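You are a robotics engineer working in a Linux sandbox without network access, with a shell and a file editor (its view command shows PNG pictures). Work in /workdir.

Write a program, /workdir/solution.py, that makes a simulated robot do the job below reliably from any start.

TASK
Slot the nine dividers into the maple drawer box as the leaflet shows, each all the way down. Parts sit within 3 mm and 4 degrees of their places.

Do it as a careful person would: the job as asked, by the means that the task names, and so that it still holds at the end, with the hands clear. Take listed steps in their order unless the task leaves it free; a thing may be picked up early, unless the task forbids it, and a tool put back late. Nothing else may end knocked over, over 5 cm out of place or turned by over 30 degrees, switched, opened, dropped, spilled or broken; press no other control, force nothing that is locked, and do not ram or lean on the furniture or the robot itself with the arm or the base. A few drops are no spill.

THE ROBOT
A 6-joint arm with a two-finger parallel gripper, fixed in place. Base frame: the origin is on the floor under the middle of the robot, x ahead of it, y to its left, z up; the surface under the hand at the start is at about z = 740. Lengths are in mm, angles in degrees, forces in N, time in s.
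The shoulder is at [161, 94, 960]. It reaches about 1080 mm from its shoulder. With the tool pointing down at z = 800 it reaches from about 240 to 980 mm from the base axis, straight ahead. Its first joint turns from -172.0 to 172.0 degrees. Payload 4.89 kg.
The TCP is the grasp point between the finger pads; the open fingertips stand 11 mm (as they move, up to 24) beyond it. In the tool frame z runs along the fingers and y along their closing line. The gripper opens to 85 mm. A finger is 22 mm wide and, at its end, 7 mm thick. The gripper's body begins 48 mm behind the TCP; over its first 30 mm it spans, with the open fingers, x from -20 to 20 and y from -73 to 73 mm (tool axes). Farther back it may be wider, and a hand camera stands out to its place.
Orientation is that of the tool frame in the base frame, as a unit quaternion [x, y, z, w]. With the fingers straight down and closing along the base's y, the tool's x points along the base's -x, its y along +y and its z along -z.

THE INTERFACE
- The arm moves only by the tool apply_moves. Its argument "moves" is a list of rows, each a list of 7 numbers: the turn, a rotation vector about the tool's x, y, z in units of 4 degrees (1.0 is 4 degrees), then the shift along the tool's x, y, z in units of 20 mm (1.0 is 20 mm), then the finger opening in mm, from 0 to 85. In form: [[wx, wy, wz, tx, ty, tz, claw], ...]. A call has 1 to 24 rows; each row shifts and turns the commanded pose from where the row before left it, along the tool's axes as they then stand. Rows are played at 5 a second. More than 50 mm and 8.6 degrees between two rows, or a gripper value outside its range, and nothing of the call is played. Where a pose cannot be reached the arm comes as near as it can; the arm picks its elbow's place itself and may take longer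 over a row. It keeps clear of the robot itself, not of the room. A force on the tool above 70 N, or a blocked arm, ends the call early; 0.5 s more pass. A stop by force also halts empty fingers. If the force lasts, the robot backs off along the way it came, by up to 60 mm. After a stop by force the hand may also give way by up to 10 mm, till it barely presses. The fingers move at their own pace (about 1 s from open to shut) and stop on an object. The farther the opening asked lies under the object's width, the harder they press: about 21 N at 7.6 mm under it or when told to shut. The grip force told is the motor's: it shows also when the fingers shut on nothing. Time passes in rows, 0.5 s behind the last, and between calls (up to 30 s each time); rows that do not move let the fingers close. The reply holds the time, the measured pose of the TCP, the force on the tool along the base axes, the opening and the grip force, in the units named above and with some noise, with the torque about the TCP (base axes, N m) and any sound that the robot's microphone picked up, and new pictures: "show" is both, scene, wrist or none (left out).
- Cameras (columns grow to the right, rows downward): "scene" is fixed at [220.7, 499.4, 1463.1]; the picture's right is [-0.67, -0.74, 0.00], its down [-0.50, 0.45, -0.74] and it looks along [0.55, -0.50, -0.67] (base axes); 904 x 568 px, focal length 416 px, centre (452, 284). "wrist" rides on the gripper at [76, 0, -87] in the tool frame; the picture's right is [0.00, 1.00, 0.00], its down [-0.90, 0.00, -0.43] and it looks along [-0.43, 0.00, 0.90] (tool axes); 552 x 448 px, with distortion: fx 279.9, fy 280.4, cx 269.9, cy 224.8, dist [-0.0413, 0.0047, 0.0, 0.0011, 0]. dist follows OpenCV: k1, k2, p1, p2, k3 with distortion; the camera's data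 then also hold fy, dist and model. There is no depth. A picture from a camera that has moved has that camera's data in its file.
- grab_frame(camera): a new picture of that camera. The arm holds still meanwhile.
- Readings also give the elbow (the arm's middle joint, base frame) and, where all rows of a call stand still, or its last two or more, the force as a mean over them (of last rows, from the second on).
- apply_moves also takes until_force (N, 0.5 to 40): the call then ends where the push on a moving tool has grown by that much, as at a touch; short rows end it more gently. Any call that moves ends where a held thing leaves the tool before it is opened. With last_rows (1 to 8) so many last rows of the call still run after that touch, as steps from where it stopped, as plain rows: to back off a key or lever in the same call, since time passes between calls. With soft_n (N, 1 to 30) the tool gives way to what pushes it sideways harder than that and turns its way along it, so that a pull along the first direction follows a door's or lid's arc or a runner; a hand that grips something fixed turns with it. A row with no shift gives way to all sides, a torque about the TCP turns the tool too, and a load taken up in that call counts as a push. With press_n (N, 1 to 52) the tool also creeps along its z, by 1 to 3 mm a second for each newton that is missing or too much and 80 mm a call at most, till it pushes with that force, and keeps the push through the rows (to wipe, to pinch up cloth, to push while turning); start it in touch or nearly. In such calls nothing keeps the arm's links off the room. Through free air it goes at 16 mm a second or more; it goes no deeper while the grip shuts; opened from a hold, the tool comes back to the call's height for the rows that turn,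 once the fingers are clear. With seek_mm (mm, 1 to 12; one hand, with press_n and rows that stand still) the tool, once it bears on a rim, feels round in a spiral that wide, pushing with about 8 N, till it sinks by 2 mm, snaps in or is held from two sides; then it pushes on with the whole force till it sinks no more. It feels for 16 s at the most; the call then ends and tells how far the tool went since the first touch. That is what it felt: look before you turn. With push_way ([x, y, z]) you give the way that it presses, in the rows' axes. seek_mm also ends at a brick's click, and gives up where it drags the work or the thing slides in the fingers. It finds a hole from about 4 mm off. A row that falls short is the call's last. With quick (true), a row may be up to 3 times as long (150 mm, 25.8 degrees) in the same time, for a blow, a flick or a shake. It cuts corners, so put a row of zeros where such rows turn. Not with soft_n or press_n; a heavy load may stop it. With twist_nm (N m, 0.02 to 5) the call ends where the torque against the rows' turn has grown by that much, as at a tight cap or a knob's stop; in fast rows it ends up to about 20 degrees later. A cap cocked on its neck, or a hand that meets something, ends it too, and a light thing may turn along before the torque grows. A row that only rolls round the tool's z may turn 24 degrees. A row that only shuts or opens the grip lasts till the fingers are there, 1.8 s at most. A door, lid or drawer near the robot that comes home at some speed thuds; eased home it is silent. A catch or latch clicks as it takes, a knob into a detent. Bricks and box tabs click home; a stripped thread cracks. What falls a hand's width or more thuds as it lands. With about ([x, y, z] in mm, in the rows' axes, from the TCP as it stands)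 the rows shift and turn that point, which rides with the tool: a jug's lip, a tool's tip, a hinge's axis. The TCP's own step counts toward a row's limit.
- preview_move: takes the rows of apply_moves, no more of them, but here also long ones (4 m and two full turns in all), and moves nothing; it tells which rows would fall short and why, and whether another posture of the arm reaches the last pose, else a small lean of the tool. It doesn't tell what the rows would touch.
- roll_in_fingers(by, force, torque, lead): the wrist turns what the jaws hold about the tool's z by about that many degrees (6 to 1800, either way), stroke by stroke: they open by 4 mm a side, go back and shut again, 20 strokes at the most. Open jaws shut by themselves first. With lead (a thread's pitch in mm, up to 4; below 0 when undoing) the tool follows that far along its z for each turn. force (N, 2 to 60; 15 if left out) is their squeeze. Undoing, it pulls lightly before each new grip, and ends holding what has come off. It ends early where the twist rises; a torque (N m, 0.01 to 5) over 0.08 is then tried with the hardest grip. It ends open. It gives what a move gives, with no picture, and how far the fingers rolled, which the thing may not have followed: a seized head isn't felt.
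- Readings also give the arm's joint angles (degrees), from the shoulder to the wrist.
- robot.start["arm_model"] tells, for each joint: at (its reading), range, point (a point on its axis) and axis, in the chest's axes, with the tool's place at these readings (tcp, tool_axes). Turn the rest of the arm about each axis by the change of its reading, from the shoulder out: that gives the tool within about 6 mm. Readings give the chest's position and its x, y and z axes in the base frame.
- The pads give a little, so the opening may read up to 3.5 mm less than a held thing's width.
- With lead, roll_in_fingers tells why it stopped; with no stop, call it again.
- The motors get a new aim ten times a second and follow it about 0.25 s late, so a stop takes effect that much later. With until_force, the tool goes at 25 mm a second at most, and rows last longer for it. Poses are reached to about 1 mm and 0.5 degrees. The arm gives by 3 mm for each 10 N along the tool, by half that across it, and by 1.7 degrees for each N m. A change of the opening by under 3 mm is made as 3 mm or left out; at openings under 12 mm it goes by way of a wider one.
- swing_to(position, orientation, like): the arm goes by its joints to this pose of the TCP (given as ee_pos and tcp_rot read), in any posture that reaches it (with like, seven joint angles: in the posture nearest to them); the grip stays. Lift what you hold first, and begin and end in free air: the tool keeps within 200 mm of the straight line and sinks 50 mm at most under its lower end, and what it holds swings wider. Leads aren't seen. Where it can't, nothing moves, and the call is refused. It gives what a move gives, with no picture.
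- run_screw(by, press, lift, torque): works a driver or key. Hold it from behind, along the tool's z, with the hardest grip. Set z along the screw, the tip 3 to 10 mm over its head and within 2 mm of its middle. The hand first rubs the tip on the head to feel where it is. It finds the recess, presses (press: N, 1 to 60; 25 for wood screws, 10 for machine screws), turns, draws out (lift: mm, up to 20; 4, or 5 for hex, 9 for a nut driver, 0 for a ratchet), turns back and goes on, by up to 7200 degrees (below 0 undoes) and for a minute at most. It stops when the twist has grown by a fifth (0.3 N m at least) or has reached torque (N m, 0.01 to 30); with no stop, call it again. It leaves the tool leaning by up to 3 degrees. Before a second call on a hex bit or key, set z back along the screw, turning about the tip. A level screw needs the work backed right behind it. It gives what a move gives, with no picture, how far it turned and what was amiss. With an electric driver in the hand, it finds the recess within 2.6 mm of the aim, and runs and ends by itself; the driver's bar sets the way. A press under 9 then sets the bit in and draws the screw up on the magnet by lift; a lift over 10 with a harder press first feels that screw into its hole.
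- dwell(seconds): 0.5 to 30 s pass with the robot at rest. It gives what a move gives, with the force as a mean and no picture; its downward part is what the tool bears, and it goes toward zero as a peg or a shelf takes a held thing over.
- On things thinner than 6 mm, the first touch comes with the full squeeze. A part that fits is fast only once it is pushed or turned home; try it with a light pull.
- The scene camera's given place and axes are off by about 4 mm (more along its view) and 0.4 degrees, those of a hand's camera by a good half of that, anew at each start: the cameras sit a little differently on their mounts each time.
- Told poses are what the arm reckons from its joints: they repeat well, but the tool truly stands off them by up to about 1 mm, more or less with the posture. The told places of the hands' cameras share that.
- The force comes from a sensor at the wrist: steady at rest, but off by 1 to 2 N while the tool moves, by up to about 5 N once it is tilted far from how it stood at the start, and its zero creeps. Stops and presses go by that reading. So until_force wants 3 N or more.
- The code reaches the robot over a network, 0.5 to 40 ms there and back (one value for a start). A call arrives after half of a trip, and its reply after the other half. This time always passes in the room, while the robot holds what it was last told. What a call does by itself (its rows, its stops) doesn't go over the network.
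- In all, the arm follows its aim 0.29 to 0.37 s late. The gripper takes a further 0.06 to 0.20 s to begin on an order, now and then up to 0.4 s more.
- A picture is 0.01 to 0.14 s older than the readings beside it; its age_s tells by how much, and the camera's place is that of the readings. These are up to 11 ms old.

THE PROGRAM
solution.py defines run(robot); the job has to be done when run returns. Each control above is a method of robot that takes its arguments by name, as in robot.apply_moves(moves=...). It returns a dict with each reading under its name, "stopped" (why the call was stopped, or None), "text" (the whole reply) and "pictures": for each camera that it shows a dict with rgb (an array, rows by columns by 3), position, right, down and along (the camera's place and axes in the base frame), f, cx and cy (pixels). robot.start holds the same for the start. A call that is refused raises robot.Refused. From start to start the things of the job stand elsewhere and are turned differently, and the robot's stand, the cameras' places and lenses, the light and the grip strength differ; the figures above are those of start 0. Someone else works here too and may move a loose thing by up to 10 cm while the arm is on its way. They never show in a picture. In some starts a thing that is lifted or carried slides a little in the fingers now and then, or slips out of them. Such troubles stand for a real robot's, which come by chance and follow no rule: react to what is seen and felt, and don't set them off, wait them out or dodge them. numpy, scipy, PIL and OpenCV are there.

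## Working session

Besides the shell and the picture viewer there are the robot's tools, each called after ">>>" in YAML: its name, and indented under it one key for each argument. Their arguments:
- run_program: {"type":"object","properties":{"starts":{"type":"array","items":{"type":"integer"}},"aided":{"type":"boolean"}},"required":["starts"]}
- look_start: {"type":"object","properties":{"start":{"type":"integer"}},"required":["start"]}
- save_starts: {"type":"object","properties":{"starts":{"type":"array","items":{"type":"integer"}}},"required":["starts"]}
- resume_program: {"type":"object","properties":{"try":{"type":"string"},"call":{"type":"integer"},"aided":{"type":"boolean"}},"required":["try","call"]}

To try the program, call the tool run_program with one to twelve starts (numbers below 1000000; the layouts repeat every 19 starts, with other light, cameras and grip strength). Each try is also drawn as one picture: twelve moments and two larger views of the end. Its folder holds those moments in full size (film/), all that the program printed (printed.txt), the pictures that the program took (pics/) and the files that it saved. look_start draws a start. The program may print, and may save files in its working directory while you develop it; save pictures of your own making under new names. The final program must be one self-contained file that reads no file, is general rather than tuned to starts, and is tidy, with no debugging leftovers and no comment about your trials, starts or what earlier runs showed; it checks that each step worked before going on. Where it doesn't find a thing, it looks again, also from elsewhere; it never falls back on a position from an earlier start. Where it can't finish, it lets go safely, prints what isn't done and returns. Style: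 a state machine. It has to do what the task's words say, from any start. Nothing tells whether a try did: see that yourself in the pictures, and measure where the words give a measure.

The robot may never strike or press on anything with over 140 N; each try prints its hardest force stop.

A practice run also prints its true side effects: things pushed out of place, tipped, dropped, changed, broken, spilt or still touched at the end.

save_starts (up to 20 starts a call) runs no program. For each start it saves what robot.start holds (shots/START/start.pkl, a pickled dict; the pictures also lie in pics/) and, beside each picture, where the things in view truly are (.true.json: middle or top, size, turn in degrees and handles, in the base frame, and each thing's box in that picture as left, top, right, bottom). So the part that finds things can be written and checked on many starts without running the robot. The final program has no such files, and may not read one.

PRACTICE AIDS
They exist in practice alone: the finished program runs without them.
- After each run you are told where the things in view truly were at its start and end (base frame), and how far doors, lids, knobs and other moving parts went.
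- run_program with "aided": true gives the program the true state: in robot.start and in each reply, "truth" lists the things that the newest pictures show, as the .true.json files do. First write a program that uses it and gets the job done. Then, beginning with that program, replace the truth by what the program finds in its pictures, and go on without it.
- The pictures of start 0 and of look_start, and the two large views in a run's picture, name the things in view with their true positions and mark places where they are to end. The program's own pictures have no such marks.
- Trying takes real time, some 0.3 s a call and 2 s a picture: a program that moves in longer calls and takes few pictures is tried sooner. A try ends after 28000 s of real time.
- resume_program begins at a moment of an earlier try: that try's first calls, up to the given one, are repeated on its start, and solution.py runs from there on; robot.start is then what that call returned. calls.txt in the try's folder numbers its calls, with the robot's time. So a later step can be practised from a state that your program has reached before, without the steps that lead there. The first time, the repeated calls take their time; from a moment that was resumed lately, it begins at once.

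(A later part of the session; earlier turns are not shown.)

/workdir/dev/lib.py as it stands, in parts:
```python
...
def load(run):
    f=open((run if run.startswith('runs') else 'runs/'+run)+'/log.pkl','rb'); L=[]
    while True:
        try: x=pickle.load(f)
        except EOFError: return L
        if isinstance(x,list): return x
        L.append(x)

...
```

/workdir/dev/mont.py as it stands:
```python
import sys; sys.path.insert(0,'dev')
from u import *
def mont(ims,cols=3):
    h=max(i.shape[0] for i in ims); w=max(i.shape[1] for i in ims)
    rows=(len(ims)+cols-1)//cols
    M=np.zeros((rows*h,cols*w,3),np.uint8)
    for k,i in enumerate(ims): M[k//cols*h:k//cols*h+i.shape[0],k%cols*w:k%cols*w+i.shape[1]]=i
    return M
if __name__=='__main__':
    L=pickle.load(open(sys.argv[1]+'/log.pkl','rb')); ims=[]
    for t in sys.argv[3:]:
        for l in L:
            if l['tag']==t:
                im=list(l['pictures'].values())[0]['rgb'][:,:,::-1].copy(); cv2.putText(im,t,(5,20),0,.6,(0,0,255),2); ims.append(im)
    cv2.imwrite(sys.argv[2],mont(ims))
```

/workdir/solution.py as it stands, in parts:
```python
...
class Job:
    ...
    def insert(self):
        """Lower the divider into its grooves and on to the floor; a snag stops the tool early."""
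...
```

View /workdir/v/t.png

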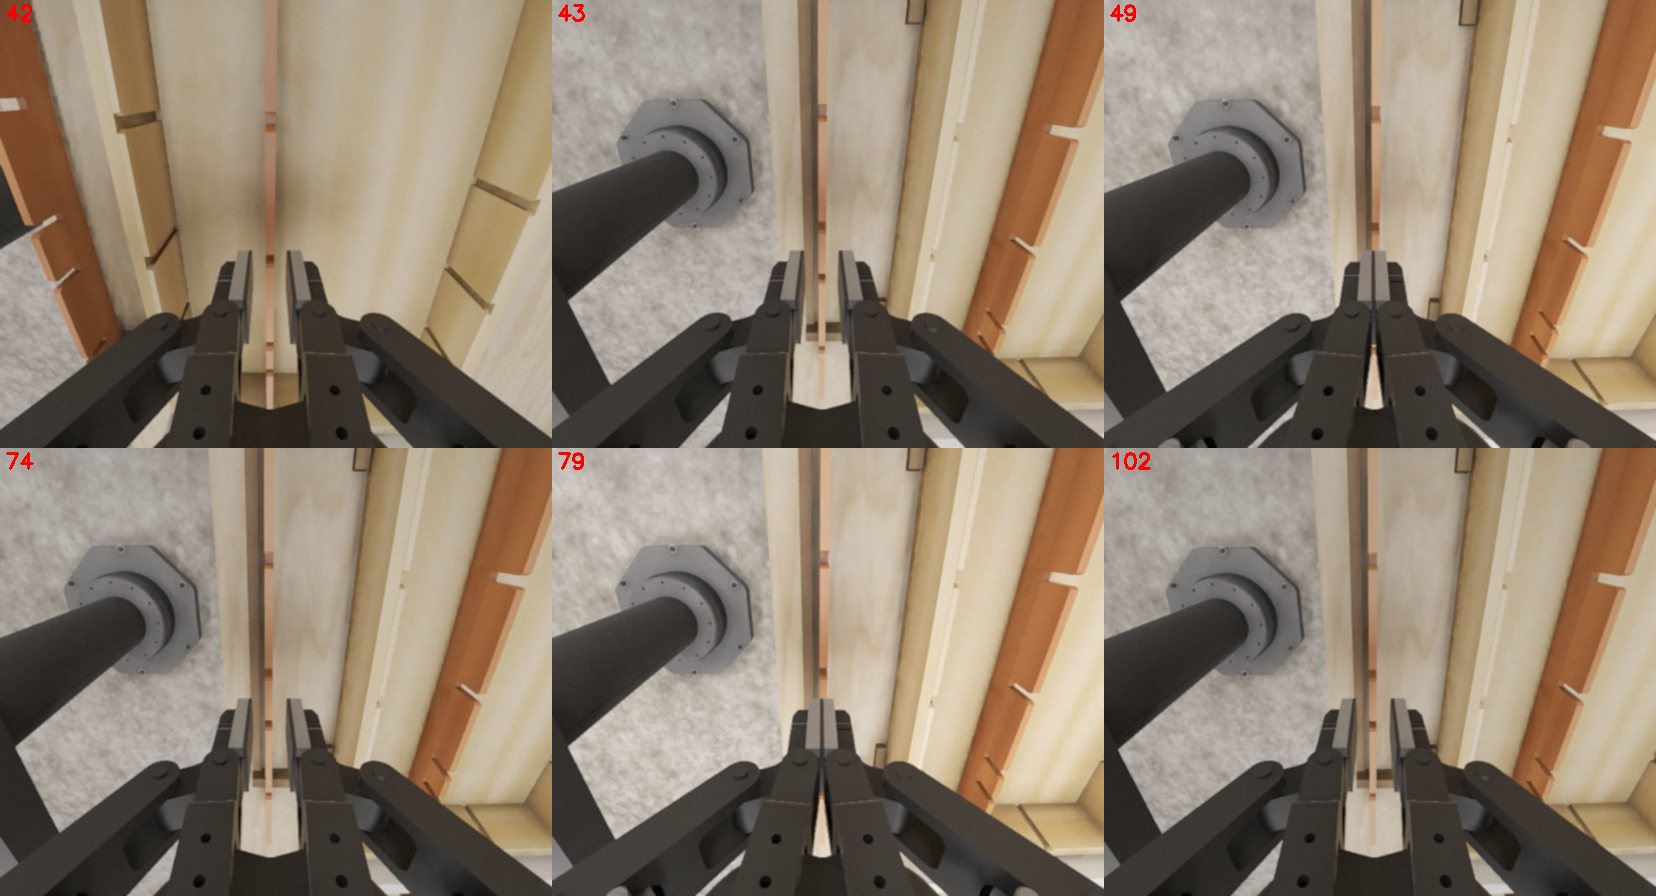

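>>> run_program:
  starts: [813,814,815,816,817,818,819,820,821,822,823,824]

```text
start 813: the program ran to its end; ended at 406 s after 159 calls; force stops 0; side effects: none; picture: runs/024_start813/film.png
truly, at the start (base frame, mm): long divider middle [612.0, 60.0, 773.0], turned -90.0 degrees; long divider middle [576.0, 60.0, 773.0], turned 90.0 degrees; full cross divider middle [750.0, 350.0, 773.0], turned 0.0 degrees; medium cross divider middle [750.0, 400.0, 773.0], turned 0.0 degrees; medium cross divider middle [750.0, 450.0, 773.0], turned 0.0 degrees; short cross divider middle [680.0, -295.0, 773.0], turned 0.0 degrees; short cross divider middle [680.0, -350.0, 773.0], turned 0.0 degrees; short cross divider middle [830.0, -295.0, 773.0], turned 0.0 degrees; short cross divider middle [830.0, -350.0, 773.0], turned 0.0 degrees; maple drawer box middle [785.0, 32.0, 789.0], turned -90.0 degrees
truly, at the end (base frame, mm): long divider middle [744.0, 59.0, 780.0], turned -90.0 degrees; long divider middle [827.0, 60.0, 780.0], turned -90.0 degrees; full cross divider middle [786.0, 204.0, 780.0], turned 0.0 degrees; medium cross divider middle [820.0, -85.0, 780.0], turned -180.0 degrees; medium cross divider middle [751.0, 120.0, 780.0], turned 0.0 degrees; short cross divider middle [862.0, -10.0, 780.0], turned 180.0 degrees; short cross divider middle [862.0, 72.0, 780.0], turned -180.0 degrees; short cross divider middle [709.0, -53.0, 780.0], turned 0.0 degrees; short cross divider middle [709.0, 29.0, 780.0], turned 0.0 degrees; maple drawer box middle [785.0, 32.0, 789.0], turned -90.0 degrees; leaflet middle [1116.0, 75.0, 873.0], turned -86.0 degrees
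All nine dividers are seated.

start 814: the program ran to its end; ended at 396 s after 161 calls; force stops 0; side effects: none; picture: runs/024_start814/film.png
truly, at the start (base frame, mm): long divider middle [512.0, 110.0, 773.0], turned -90.0 degrees; long divider middle [476.0, 110.0, 773.0], turned 90.0 degrees; full cross divider middle [650.0, 400.0, 773.0], turned 0.0 degrees; medium cross divider middle [650.0, 450.0, 773.0], turned 0.0 degrees; medium cross divider middle [650.0, 500.0, 773.0], turned 0.0 degrees; short cross divider middle [580.0, -245.0, 773.0], turned 0.0 degrees; short cross divider middle [580.0, -300.0, 773.0], turned 0.0 degrees; short cross divider middle [730.0, -245.0, 773.0], turned 0.0 degrees; short cross divider middle [730.0, -300.0, 773.0], turned 0.0 degrees; maple drawer box middle [685.0, 82.0, 789.0], turned -90.0 degrees
truly, at the end (base frame, mm): long divider middle [643.0, 110.0, 780.0], turned -90.0 degrees; long divider middle [727.0, 109.0, 780.0], turned -90.0 degrees; full cross divider middle [685.0, 254.0, 780.0], turned 0.0 degrees; medium cross divider middle [719.0, -35.0, 780.0], turned 180.0 degrees; medium cross divider middle [651.0, 169.0, 780.0], turned 0.0 degrees; short cross divider middle [762.0, 39.0, 780.0], turned -180.0 degrees; short cross divider middle [762.0, 122.0, 780.0], turned -180.0 degrees; short cross divider middle [609.0, -3.0, 780.0], turned 0.0 degrees; short cross divider middle [609.0, 79.0, 780.0], turned 0.0 degrees; maple drawer box middle [685.0, 82.0, 789.0], turned -90.0 degrees
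All nine dividers are seated.

start 815: the program ran to its end; ended at 400 s after 148 calls; force stops 0; side effects: none; picture: runs/024_start815/film.png
truly, at the start (base frame, mm): long divider middle [712.0, 60.0, 773.0], turned -90.0 degrees; long divider middle [676.0, 60.0, 773.0], turned 90.0 degrees; full cross divider middle [850.0, 350.0, 773.0], turned 0.0 degrees; medium cross divider middle [850.0, 400.0, 773.0], turned 0.0 degrees; medium cross divider middle [850.0, 450.0, 773.0], turned 0.0 degrees; short cross divider middle [780.0, -295.0, 773.0], turned 0.0 degrees; short cross divider middle [780.0, -350.0, 773.0], turned 0.0 degrees; short cross divider middle [930.0, -295.0, 773.0], turned 0.0 degrees; short cross divider middle [930.0, -350.0, 773.0], turned 0.0 degrees
truly, at the end (base frame, mm): long divider middle [843.0, 59.0, 780.0], turned -90.0 degrees; long divider middle [927.0, 59.0, 780.0], turned -90.0 degrees; full cross divider middle [885.0, 205.0, 780.0], turned 0.0 degrees; medium cross divider middle [919.0, -86.0, 780.0], turned -180.0 degrees; medium cross divider middle [851.0, 120.0, 780.0], turned 0.0 degrees; short cross divider middle [962.0, -11.0, 780.0], turned 180.0 degrees; short cross divider middle [962.0, 71.0, 780.0], turned -180.0 degrees; short cross divider middle [809.0, -52.0, 780.0], turned 0.0 degrees; short cross divider middle [809.0, 29.0, 780.0], turned 0.0 degrees; maple drawer box middle [885.0, 32.0, 789.0], turned -90.0 degrees
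All nine dividers are seated.

start 816: the program ran to its end; ended at 609 s after 207 calls; force stops 0; side effects: none; picture: runs/024_start816/film.png
truly, at the start (base frame, mm): long divider middle [712.0, 160.0, 773.0], turned -90.0 degrees; long divider middle [676.0, 160.0, 773.0], turned 90.0 degrees; full cross divider middle [850.0, 450.0, 773.0], turned 0.0 degrees; medium cross divider middle [850.0, 500.0, 773.0], turned 0.0 degrees; medium cross divider middle [850.0, 550.0, 773.0], turned 0.0 degrees; short cross divider middle [780.0, -195.0, 773.0], turned 0.0 degrees; short cross divider middle [780.0, -250.0, 773.0], turned 0.0 degrees; short cross divider middle [930.0, -195.0, 773.0], turned 0.0 degrees; short cross divider middle [930.0, -250.0, 773.0], turned 0.0 degrees; maple drawer box middle [885.0, 132.0, 789.0], turned -90.0 degrees
truly, at the end (base frame, mm): long divider middle [844.0, 160.0, 780.0], turned -90.0 degrees; long divider middle [928.0, 159.0, 780.0], turned -90.0 degrees; full cross divider middle [885.0, 305.0, 780.0], turned 0.0 degrees; medium cross divider middle [851.0, 220.0, 780.0], turned 0.0 degrees; medium cross divider middle [920.0, 14.0, 780.0], turned 180.0 degrees; short cross divider middle [962.0, 89.0, 780.0], turned 180.0 degrees; short cross divider middle [962.0, 171.0, 780.0], turned 180.0 degrees; short cross divider middle [810.0, 48.0, 780.0], turned 0.0 degrees; short cross divider middle [808.0, 130.0, 780.0], turned 0.0 degrees; maple drawer box middle [885.0, 132.0, 789.0], turned -90.0 degrees; leaflet middle [1267.0, 204.0, 873.0], turned -86.0 degrees
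All nine dividers are seated.

start 817: the program ran to its end; ended at 378 s after 152 calls; force stops 0; side effects: none; picture: runs/024_start817/film.png
truly, at the start (base frame, mm): long divider middle [562.0, 110.0, 773.0], turned -90.0 degrees; long divider middle [526.0, 110.0, 773.0], turned 90.0 degrees; full cross divider middle [700.0, 400.0, 773.0], turned 0.0 degrees; medium cross divider middle [700.0, 450.0, 773.0], turned 0.0 degrees; medium cross divider middle [700.0, 500.0, 773.0], turned 0.0 degrees; short cross divider middle [630.0, -245.0, 773.0], turned 0.0 degrees; short cross divider middle [630.0, -300.0, 773.0], turned 0.0 degrees; short cross divider middle [780.0, -245.0, 773.0], turned 0.0 degrees; short cross divider middle [780.0, -300.0, 773.0], turned 0.0 degrees
truly, at the end (base frame, mm): long divider middle [693.0, 110.0, 780.0], turned -90.0 degrees; long divider middle [777.0, 110.0, 780.0], turned -90.0 degrees; full cross divider middle [735.0, 255.0, 780.0], turned 0.0 degrees; medium cross divider middle [770.0, -35.0, 780.0], turned 180.0 degrees; medium cross divider middle [701.0, 170.0, 780.0], turned 0.0 degrees; short cross divider middle [812.0, 40.0, 780.0], turned 180.0 degrees; short cross divider middle [812.0, 122.0, 780.0], turned -180.0 degrees; short cross divider middle [659.0, -3.0, 780.0], turned 0.0 degrees; short cross divider middle [658.0, 80.0, 780.0], turned 0.0 degrees; maple drawer box middle [735.0, 82.0, 789.0], turned -90.0 degrees; leaflet middle [1076.0, 32.0, 873.0], turned -107.0 degrees
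All nine dividers are seated.

start 818: the program ran to its end; ended at 374 s after 145 calls; force stops 0; side effects: none; picture: runs/024_start818/film.png
truly, at the start (base frame, mm): long divider middle [662.0, 10.0, 773.0], turned -90.0 degrees; long divider middle [626.0, 10.0, 773.0], turned 90.0 degrees; full cross divider middle [800.0, 300.0, 773.0], turned 0.0 degrees; medium cross divider middle [800.0, 350.0, 773.0], turned 0.0 degrees; medium cross divider middle [800.0, 400.0, 773.0], turned 0.0 degrees; short cross divider middle [730.0, -345.0, 773.0], turned 0.0 degrees; short cross divider middle [730.0, -400.0, 773.0], turned 0.0 degrees; short cross divider middle [880.0, -345.0, 773.0], turned 0.0 degrees; short cross divider middle [880.0, -400.0, 773.0], turned 0.0 degrees
truly, at the end (base frame, mm): long divider middle [793.0, 10.0, 780.0], turned -90.0 degrees; long divider middle [877.0, 9.0, 780.0], turned -90.0 degrees; full cross divider middle [836.0, 155.0, 780.0], turned 0.0 degrees; medium cross divider middle [869.0, -135.0, 780.0], turned -180.0 degrees; medium cross divider middle [801.0, 70.0, 780.0], turned 0.0 degrees; short cross divider middle [912.0, -61.0, 780.0], turned -180.0 degrees; short cross divider middle [911.0, 22.0, 780.0], turned -180.0 degrees; short cross divider middle [759.0, -102.0, 780.0], turned 0.0 degrees; short cross divider middle [758.0, -21.0, 780.0], turned 0.0 degrees; maple drawer box middle [835.0, -18.0, 789.0], turned -90.0 degrees; leaflet middle [1164.0, -61.0, 873.0], turned -94.0 degrees
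All nine dividers are seated.

start 819: the program ran to its end; ended at 443 s after 166 calls; force stops 0; side effects: none; picture: runs/024_start819/film.png
truly, at the start (base frame, mm): long divider middle [612.0, 160.0, 773.0], turned -90.0 degrees; long divider middle [576.0, 160.0, 773.0], turned 90.0 degrees; full cross divider middle [750.0, 450.0, 773.0], turned 0.0 degrees; medium cross divider middle [750.0, 500.0, 773.0], turned 0.0 degrees; medium cross divider middle [750.0, 550.0, 773.0], turned 0.0 degrees; short cross divider middle [680.0, -195.0, 773.0], turned 0.0 degrees; short cross divider middle [680.0, -250.0, 773.0], turned 0.0 degrees; short cross divider middle [830.0, -195.0, 773.0], turned 0.0 degrees; short cross divider middle [830.0, -250.0, 773.0], turned 0.0 degrees
truly, at the end (base frame, mm): long divider middle [743.0, 160.0, 780.0], turned -90.0 degrees; long divider middle [828.0, 160.0, 780.0], turned -90.0 degrees; full cross divider middle [785.0, 305.0, 780.0], turned 0.0 degrees; medium cross divider middle [820.0, 15.0, 780.0], turned -180.0 degrees; medium cross divider middle [751.0, 220.0, 780.0], turned 0.0 degrees; short cross divider middle [862.0, 90.0, 780.0], turned -180.0 degrees; short cross divider middle [862.0, 172.0, 780.0], turned -180.0 degrees; short cross divider middle [709.0, 48.0, 780.0], turned 0.0 degrees; short cross divider middle [709.0, 130.0, 780.0], turned 0.0 degrees; maple drawer box middle [785.0, 132.0, 789.0], turned -90.0 degrees; leaflet middle [1102.0, 170.0, 873.0], turned -104.0 degrees
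All nine dividers are seated.

start 820: the program ran to its end; ended at 374 s after 145 calls; force stops 0; side effects: none; picture: runs/024_start820/film.png
truly, at the start (base frame, mm): long divider middle [512.0, 160.0, 773.0], turned -90.0 degrees; long divider middle [476.0, 160.0, 773.0], turned 90.0 degrees; full cross divider middle [650.0, 450.0, 773.0], turned 0.0 degrees; medium cross divider middle [650.0, 500.0, 773.0], turned 0.0 degrees; medium cross divider middle [650.0, 550.0, 773.0], turned 0.0 degrees; short cross divider middle [580.0, -195.0, 773.0], turned 0.0 degrees; short cross divider middle [580.0, -250.0, 773.0], turned 0.0 degrees; short cross divider middle [730.0, -195.0, 773.0], turned 0.0 degrees; short cross divider middle [730.0, -250.0, 773.0], turned 0.0 degrees; maple drawer box middle [685.0, 132.0, 789.0], turned -90.0 degrees
truly, at the end (base frame, mm): long divider middle [643.0, 160.0, 780.0], turned -90.0 degrees; long divider middle [727.0, 160.0, 780.0], turned -90.0 degrees; full cross divider middle [686.0, 305.0, 780.0], turned 0.0 degrees; medium cross divider middle [719.0, 15.0, 780.0], turned -180.0 degrees; medium cross divider middle [651.0, 220.0, 780.0], turned 0.0 degrees; short cross divider middle [762.0, 90.0, 780.0], turned 180.0 degrees; short cross divider middle [761.0, 171.0, 780.0], turned 180.0 degrees; short cross divider middle [609.0, 47.0, 780.0], turned 0.0 degrees; short cross divider middle [609.0, 130.0, 780.0], turned 0.0 degrees; maple drawer box middle [685.0, 132.0, 789.0], turned -90.0 degrees; leaflet middle [1074.0, 191.0, 873.0], turned -81.0 degrees
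All nine dividers are seated.

start 821: the program ran to its end; ended at 370 s after 146 calls; force stops 0; side effects: none; picture: runs/024_start821/film.png
truly, at the start (base frame, mm): long divider middle [662.0, 60.0, 773.0], turned -90.0 degrees; long divider middle [626.0, 60.0, 773.0], turned 90.0 degrees; full cross divider middle [800.0, 350.0, 773.0], turned 0.0 degrees; medium cross divider middle [800.0, 400.0, 773.0], turned 0.0 degrees; medium cross divider middle [800.0, 450.0, 773.0], turned 0.0 degrees; short cross divider middle [730.0, -295.0, 773.0], turned 0.0 degrees; short cross divider middle [730.0, -350.0, 773.0], turned 0.0 degrees; short cross divider middle [880.0, -295.0, 773.0], turned 0.0 degrees; short cross divider middle [880.0, -350.0, 773.0], turned 0.0 degrees; maple drawer box middle [835.0, 32.0, 789.0], turned -90.0 degrees
truly, at the end (base frame, mm): long divider middle [793.0, 60.0, 780.0], turned -90.0 degrees; long divider middle [877.0, 60.0, 780.0], turned -90.0 degrees; full cross divider middle [836.0, 206.0, 780.0], turned 0.0 degrees; medium cross divider middle [870.0, -85.0, 780.0], turned 180.0 degrees; medium cross divider middle [801.0, 121.0, 780.0], turned 0.0 degrees; short cross divider middle [911.0, -10.0, 780.0], turned 180.0 degrees; short cross divider middle [911.0, 72.0, 780.0], turned -180.0 degrees; short cross divider middle [759.0, -52.0, 780.0], turned 0.0 degrees; short cross divider middle [759.0, 30.0, 780.0], turned 0.0 degrees; maple drawer box middle [835.0, 32.0, 789.0], turned -90.0 degrees; leaflet middle [1158.0, 44.0, 873.0], turned -72.0 degrees
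All nine dividers are seated.

start 822: the program ran to its end; ended at 370 s after 147 calls; force stops 0; side effects: none; picture: runs/024_start822/film.png
truly, at the start (base frame, mm): long divider middle [612.0, 110.0, 773.0], turned -90.0 degrees; long divider middle [576.0, 110.0, 773.0], turned 90.0 degrees; full cross divider middle [750.0, 400.0, 773.0], turned 0.0 degrees; medium cross divider middle [750.0, 450.0, 773.0], turned 0.0 degrees; medium cross divider middle [750.0, 500.0, 773.0], turned 0.0 degrees; short cross divider middle [680.0, -245.0, 773.0], turned 0.0 degrees; short cross divider middle [680.0, -300.0, 773.0], turned 0.0 degrees; short cross divider middle [830.0, -245.0, 773.0], turned 0.0 degrees; short cross divider middle [830.0, -300.0, 773.0], turned 0.0 degrees; maple drawer box middle [785.0, 82.0, 789.0], turned -90.0 degrees
truly, at the end (base frame, mm): long divider middle [744.0, 110.0, 780.0], turned -90.0 degrees; long divider middle [828.0, 109.0, 780.0], turned -90.0 degrees; full cross divider middle [786.0, 254.0, 780.0], turned 0.0 degrees; medium cross divider middle [820.0, -36.0, 780.0], turned -180.0 degrees; medium cross divider middle [751.0, 170.0, 780.0], turned 0.0 degrees; short cross divider middle [862.0, 40.0, 780.0], turned -180.0 degrees; short cross divider middle [862.0, 122.0, 780.0], turned 180.0 degrees; short cross divider middle [709.0, -3.0, 780.0], turned 0.0 degrees; short cross divider middle [709.0, 79.0, 780.0], turned 0.0 degrees; maple drawer box middle [785.0, 82.0, 789.0], turned -90.0 degrees; leaflet middle [1089.0, 175.0, 873.0], turned -91.0 degrees
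All nine dividers are seated.

start 823: the program ran to its end; ended at 395 s after 150 calls; force stops 0; side effects: none; picture: runs/024_start823/film.png
truly, at the start (base frame, mm): long divider middle [612.0, 110.0, 773.0], turned -90.0 degrees; long divider middle [576.0, 110.0, 773.0], turned 90.0 degrees; full cross divider middle [750.0, 400.0, 773.0], turned 0.0 degrees; medium cross divider middle [750.0, 450.0, 773.0], turned 0.0 degrees; medium cross divider middle [750.0, 500.0, 773.0], turned 0.0 degrees; short cross divider middle [680.0, -245.0, 773.0], turned 0.0 degrees; short cross divider middle [680.0, -300.0, 773.0], turned 0.0 degrees; short cross divider middle [830.0, -245.0, 773.0], turned 0.0 degrees; short cross divider middle [830.0, -300.0, 773.0], turned 0.0 degrees
truly, at the end (base frame, mm): long divider middle [743.0, 110.0, 780.0], turned -90.0 degrees; long divider middle [827.0, 110.0, 780.0], turned -90.0 degrees; full cross divider middle [784.0, 255.0, 780.0], turned 0.0 degrees; medium cross divider middle [820.0, -35.0, 780.0], turned 180.0 degrees; medium cross divider middle [751.0, 171.0, 780.0], turned 0.0 degrees; short cross divider middle [862.0, 40.0, 780.0], turned 180.0 degrees; short cross divider middle [862.0, 122.0, 780.0], turned -180.0 degrees; short cross divider middle [709.0, -2.0, 780.0], turned 0.0 degrees; short cross divider middle [709.0, 81.0, 780.0], turned 0.0 degrees; maple drawer box middle [785.0, 82.0, 789.0], turned -90.0 degrees; leaflet middle [1108.0, 81.0, 873.0], turned -86.0 degrees
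All nine dividers are seated.

start 824: the program ran to its end; ended at 573 s after 216 calls; force stops 0; side effects: none; picture: runs/024_start824/film.png
truly, at the start (base frame, mm): long divider middle [612.0, 110.0, 773.0], turned -90.0 degrees; long divider middle [576.0, 110.0, 773.0], turned 90.0 degrees; full cross divider middle [750.0, 400.0, 773.0], turned 0.0 degrees; medium cross divider middle [750.0, 450.0, 773.0], turned 0.0 degrees; medium cross divider middle [750.0, 500.0, 773.0], turned 0.0 degrees; short cross divider middle [680.0, -245.0, 773.0], turned 0.0 degrees; short cross divider middle [680.0, -300.0, 773.0], turned 0.0 degrees; short cross divider middle [830.0, -245.0, 773.0], turned 0.0 degrees; short cross divider middle [830.0, -300.0, 773.0], turned 0.0 degrees; maple drawer box middle [785.0, 82.0, 789.0], turned -90.0 degrees
truly, at the end (base frame, mm): long divider middle [744.0, 110.0, 780.0], turned -90.0 degrees; long divider middle [828.0, 110.0, 780.0], turned -90.0 degrees; full cross divider middle [785.0, 255.0, 780.0], turned 0.0 degrees; medium cross divider middle [820.0, -35.0, 780.0], turned -180.0 degrees; medium cross divider middle [751.0, 170.0, 780.0], turned 0.0 degrees; short cross divider middle [863.0, 40.0, 780.0], turned -180.0 degrees; short cross divider middle [862.0, 122.0, 780.0], turned 180.0 degrees; short cross divider middle [709.0, -3.0, 780.0], turned 0.0 degrees; short cross divider middle [709.0, 79.0, 780.0], turned 0.0 degrees; maple drawer box middle [785.0, 82.0, 789.0], turned -90.0 degrees; leaflet middle [1086.0, 193.0, 873.0], turned -95.0 degrees
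All nine dividers are seated.
```

```bash
cd /workdir && python3 - <<'EOF'
import json,glob,numpy as np,cv2,sys
sys.path.insert(0,'dev')
from mont import mont
ims=[]
for run in sorted(glob.glob('runs/02[34]_start*')):
    fs=sorted(glob.glob(run+'/pics/*wrist.json')); P=np.array([json.load(open(f))['position'] for f in fs])
    # a look round = overhead view followed by the first round station
    k0=[k for k in range(1,len(P)-1) if abs(P[k+1][1]-P[k][1]+230)<8 and P[k][2]>1090][0]
    ks=[k for k in range(k0+2,len(P)-1) if np.linalg.norm(P[k]-P[k0])<8 and np.linalg.norm(P[k+1]-P[k0+1])<8]
    print(run[-3:],len(fs),[(fs[k-1][-14:-11],(P[k-1]-P[k0]).round().tolist()) for k in ks])
    for k in ks:
        im=cv2.imread(fs[k-1][:-4]+'png'); cv2.putText(im,run[-3:]+':'+fs[k-1][-14:-11],(5,30),0,1,(0,0,255),2); ims.append(cv2.resize(im,None,fx=.7,fy=.7,interpolation=cv2.INTER_AREA))
cv2.imwrite('v/t.png',mont(ims,4))
EOF
cmp solution.py runs/024_start824/solution.py && cmp solution.py runs/023_start801/solution.py && echo same file
```

```text
801 136 [('079', [-131.0, 80.0, -114.0]), ('106', [-131.0, 81.0, -115.0]), ('196', [10.0, -291.0, -116.0])]
802 72 []
803 64 []
804 64 []
805 83 [('066', [-102.0, 289.0, -142.0])]
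806 80 []
807 66 []
808 70 []
same fileTraceback (most recent call last):
  File "<stdin>", line 8, in <module>
IndexError: list index out of range
```

View /workdir/v/t.png

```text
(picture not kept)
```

```bash
cd /workdir && python3 - <<'EOF'
import json,glob,numpy as np,cv2,sys
sys.path.insert(0,'dev')
from mont import mont
ims=[]
for run in sorted(glob.glob('runs/02[34]_start*')):
    fs=sorted(glob.glob(run+'/pics/*wrist.json')); P=np.array([json.load(open(f))['position'] for f in fs])
    high=P[:,2]>1055
    starts=[k for k in range(1,len(P)-10) if not high[k-1] and high[k:k+10].all()]
    print(run[-3:],len(fs),[(fs[k-1][-14:-11]) for k in starts])
    for k in starts:
        im=cv2.imread(fs[k-1][:-4]+'png'); cv2.putText(im,run[-3:]+':'+fs[k-1][-14:-11],(5,30),0,1,(0,0,255),2); ims.append(cv2.resize(im,(400,325),interpolation=cv2.INTER_AREA))
cv2.imwrite('v/t.png',mont(ims,4))
EOF
```

```text
801 136 ['049', '079', '106', '196']
802 72 []
803 64 []
804 64 []
805 83 ['066']
806 80 ['030']
807 66 []
808 70 []
809 64 []
810 66 []
811 84 ['089']
812 64 []
813 71 []
814 74 []
815 68 []
816 106 ['053', '116']
817 68 []
818 64 []
819 80 ['084']
820 64 []
821 65 []
822 66 []
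823 67 []
824 103 ['170', '209']
```

View /workdir/v/t.png

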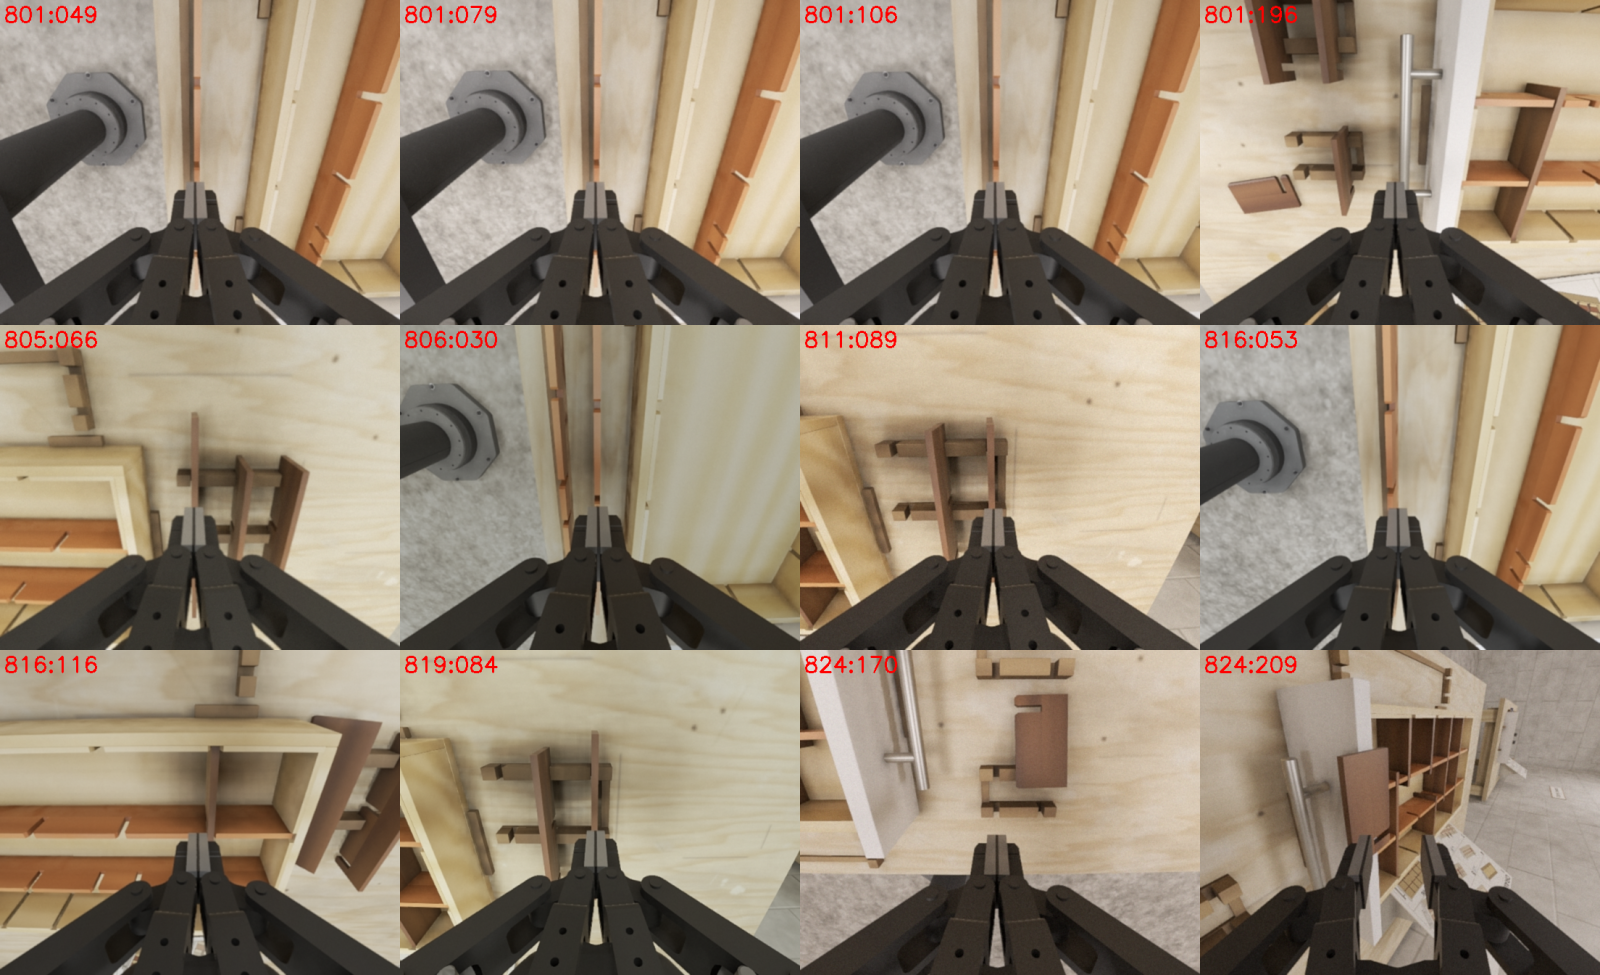

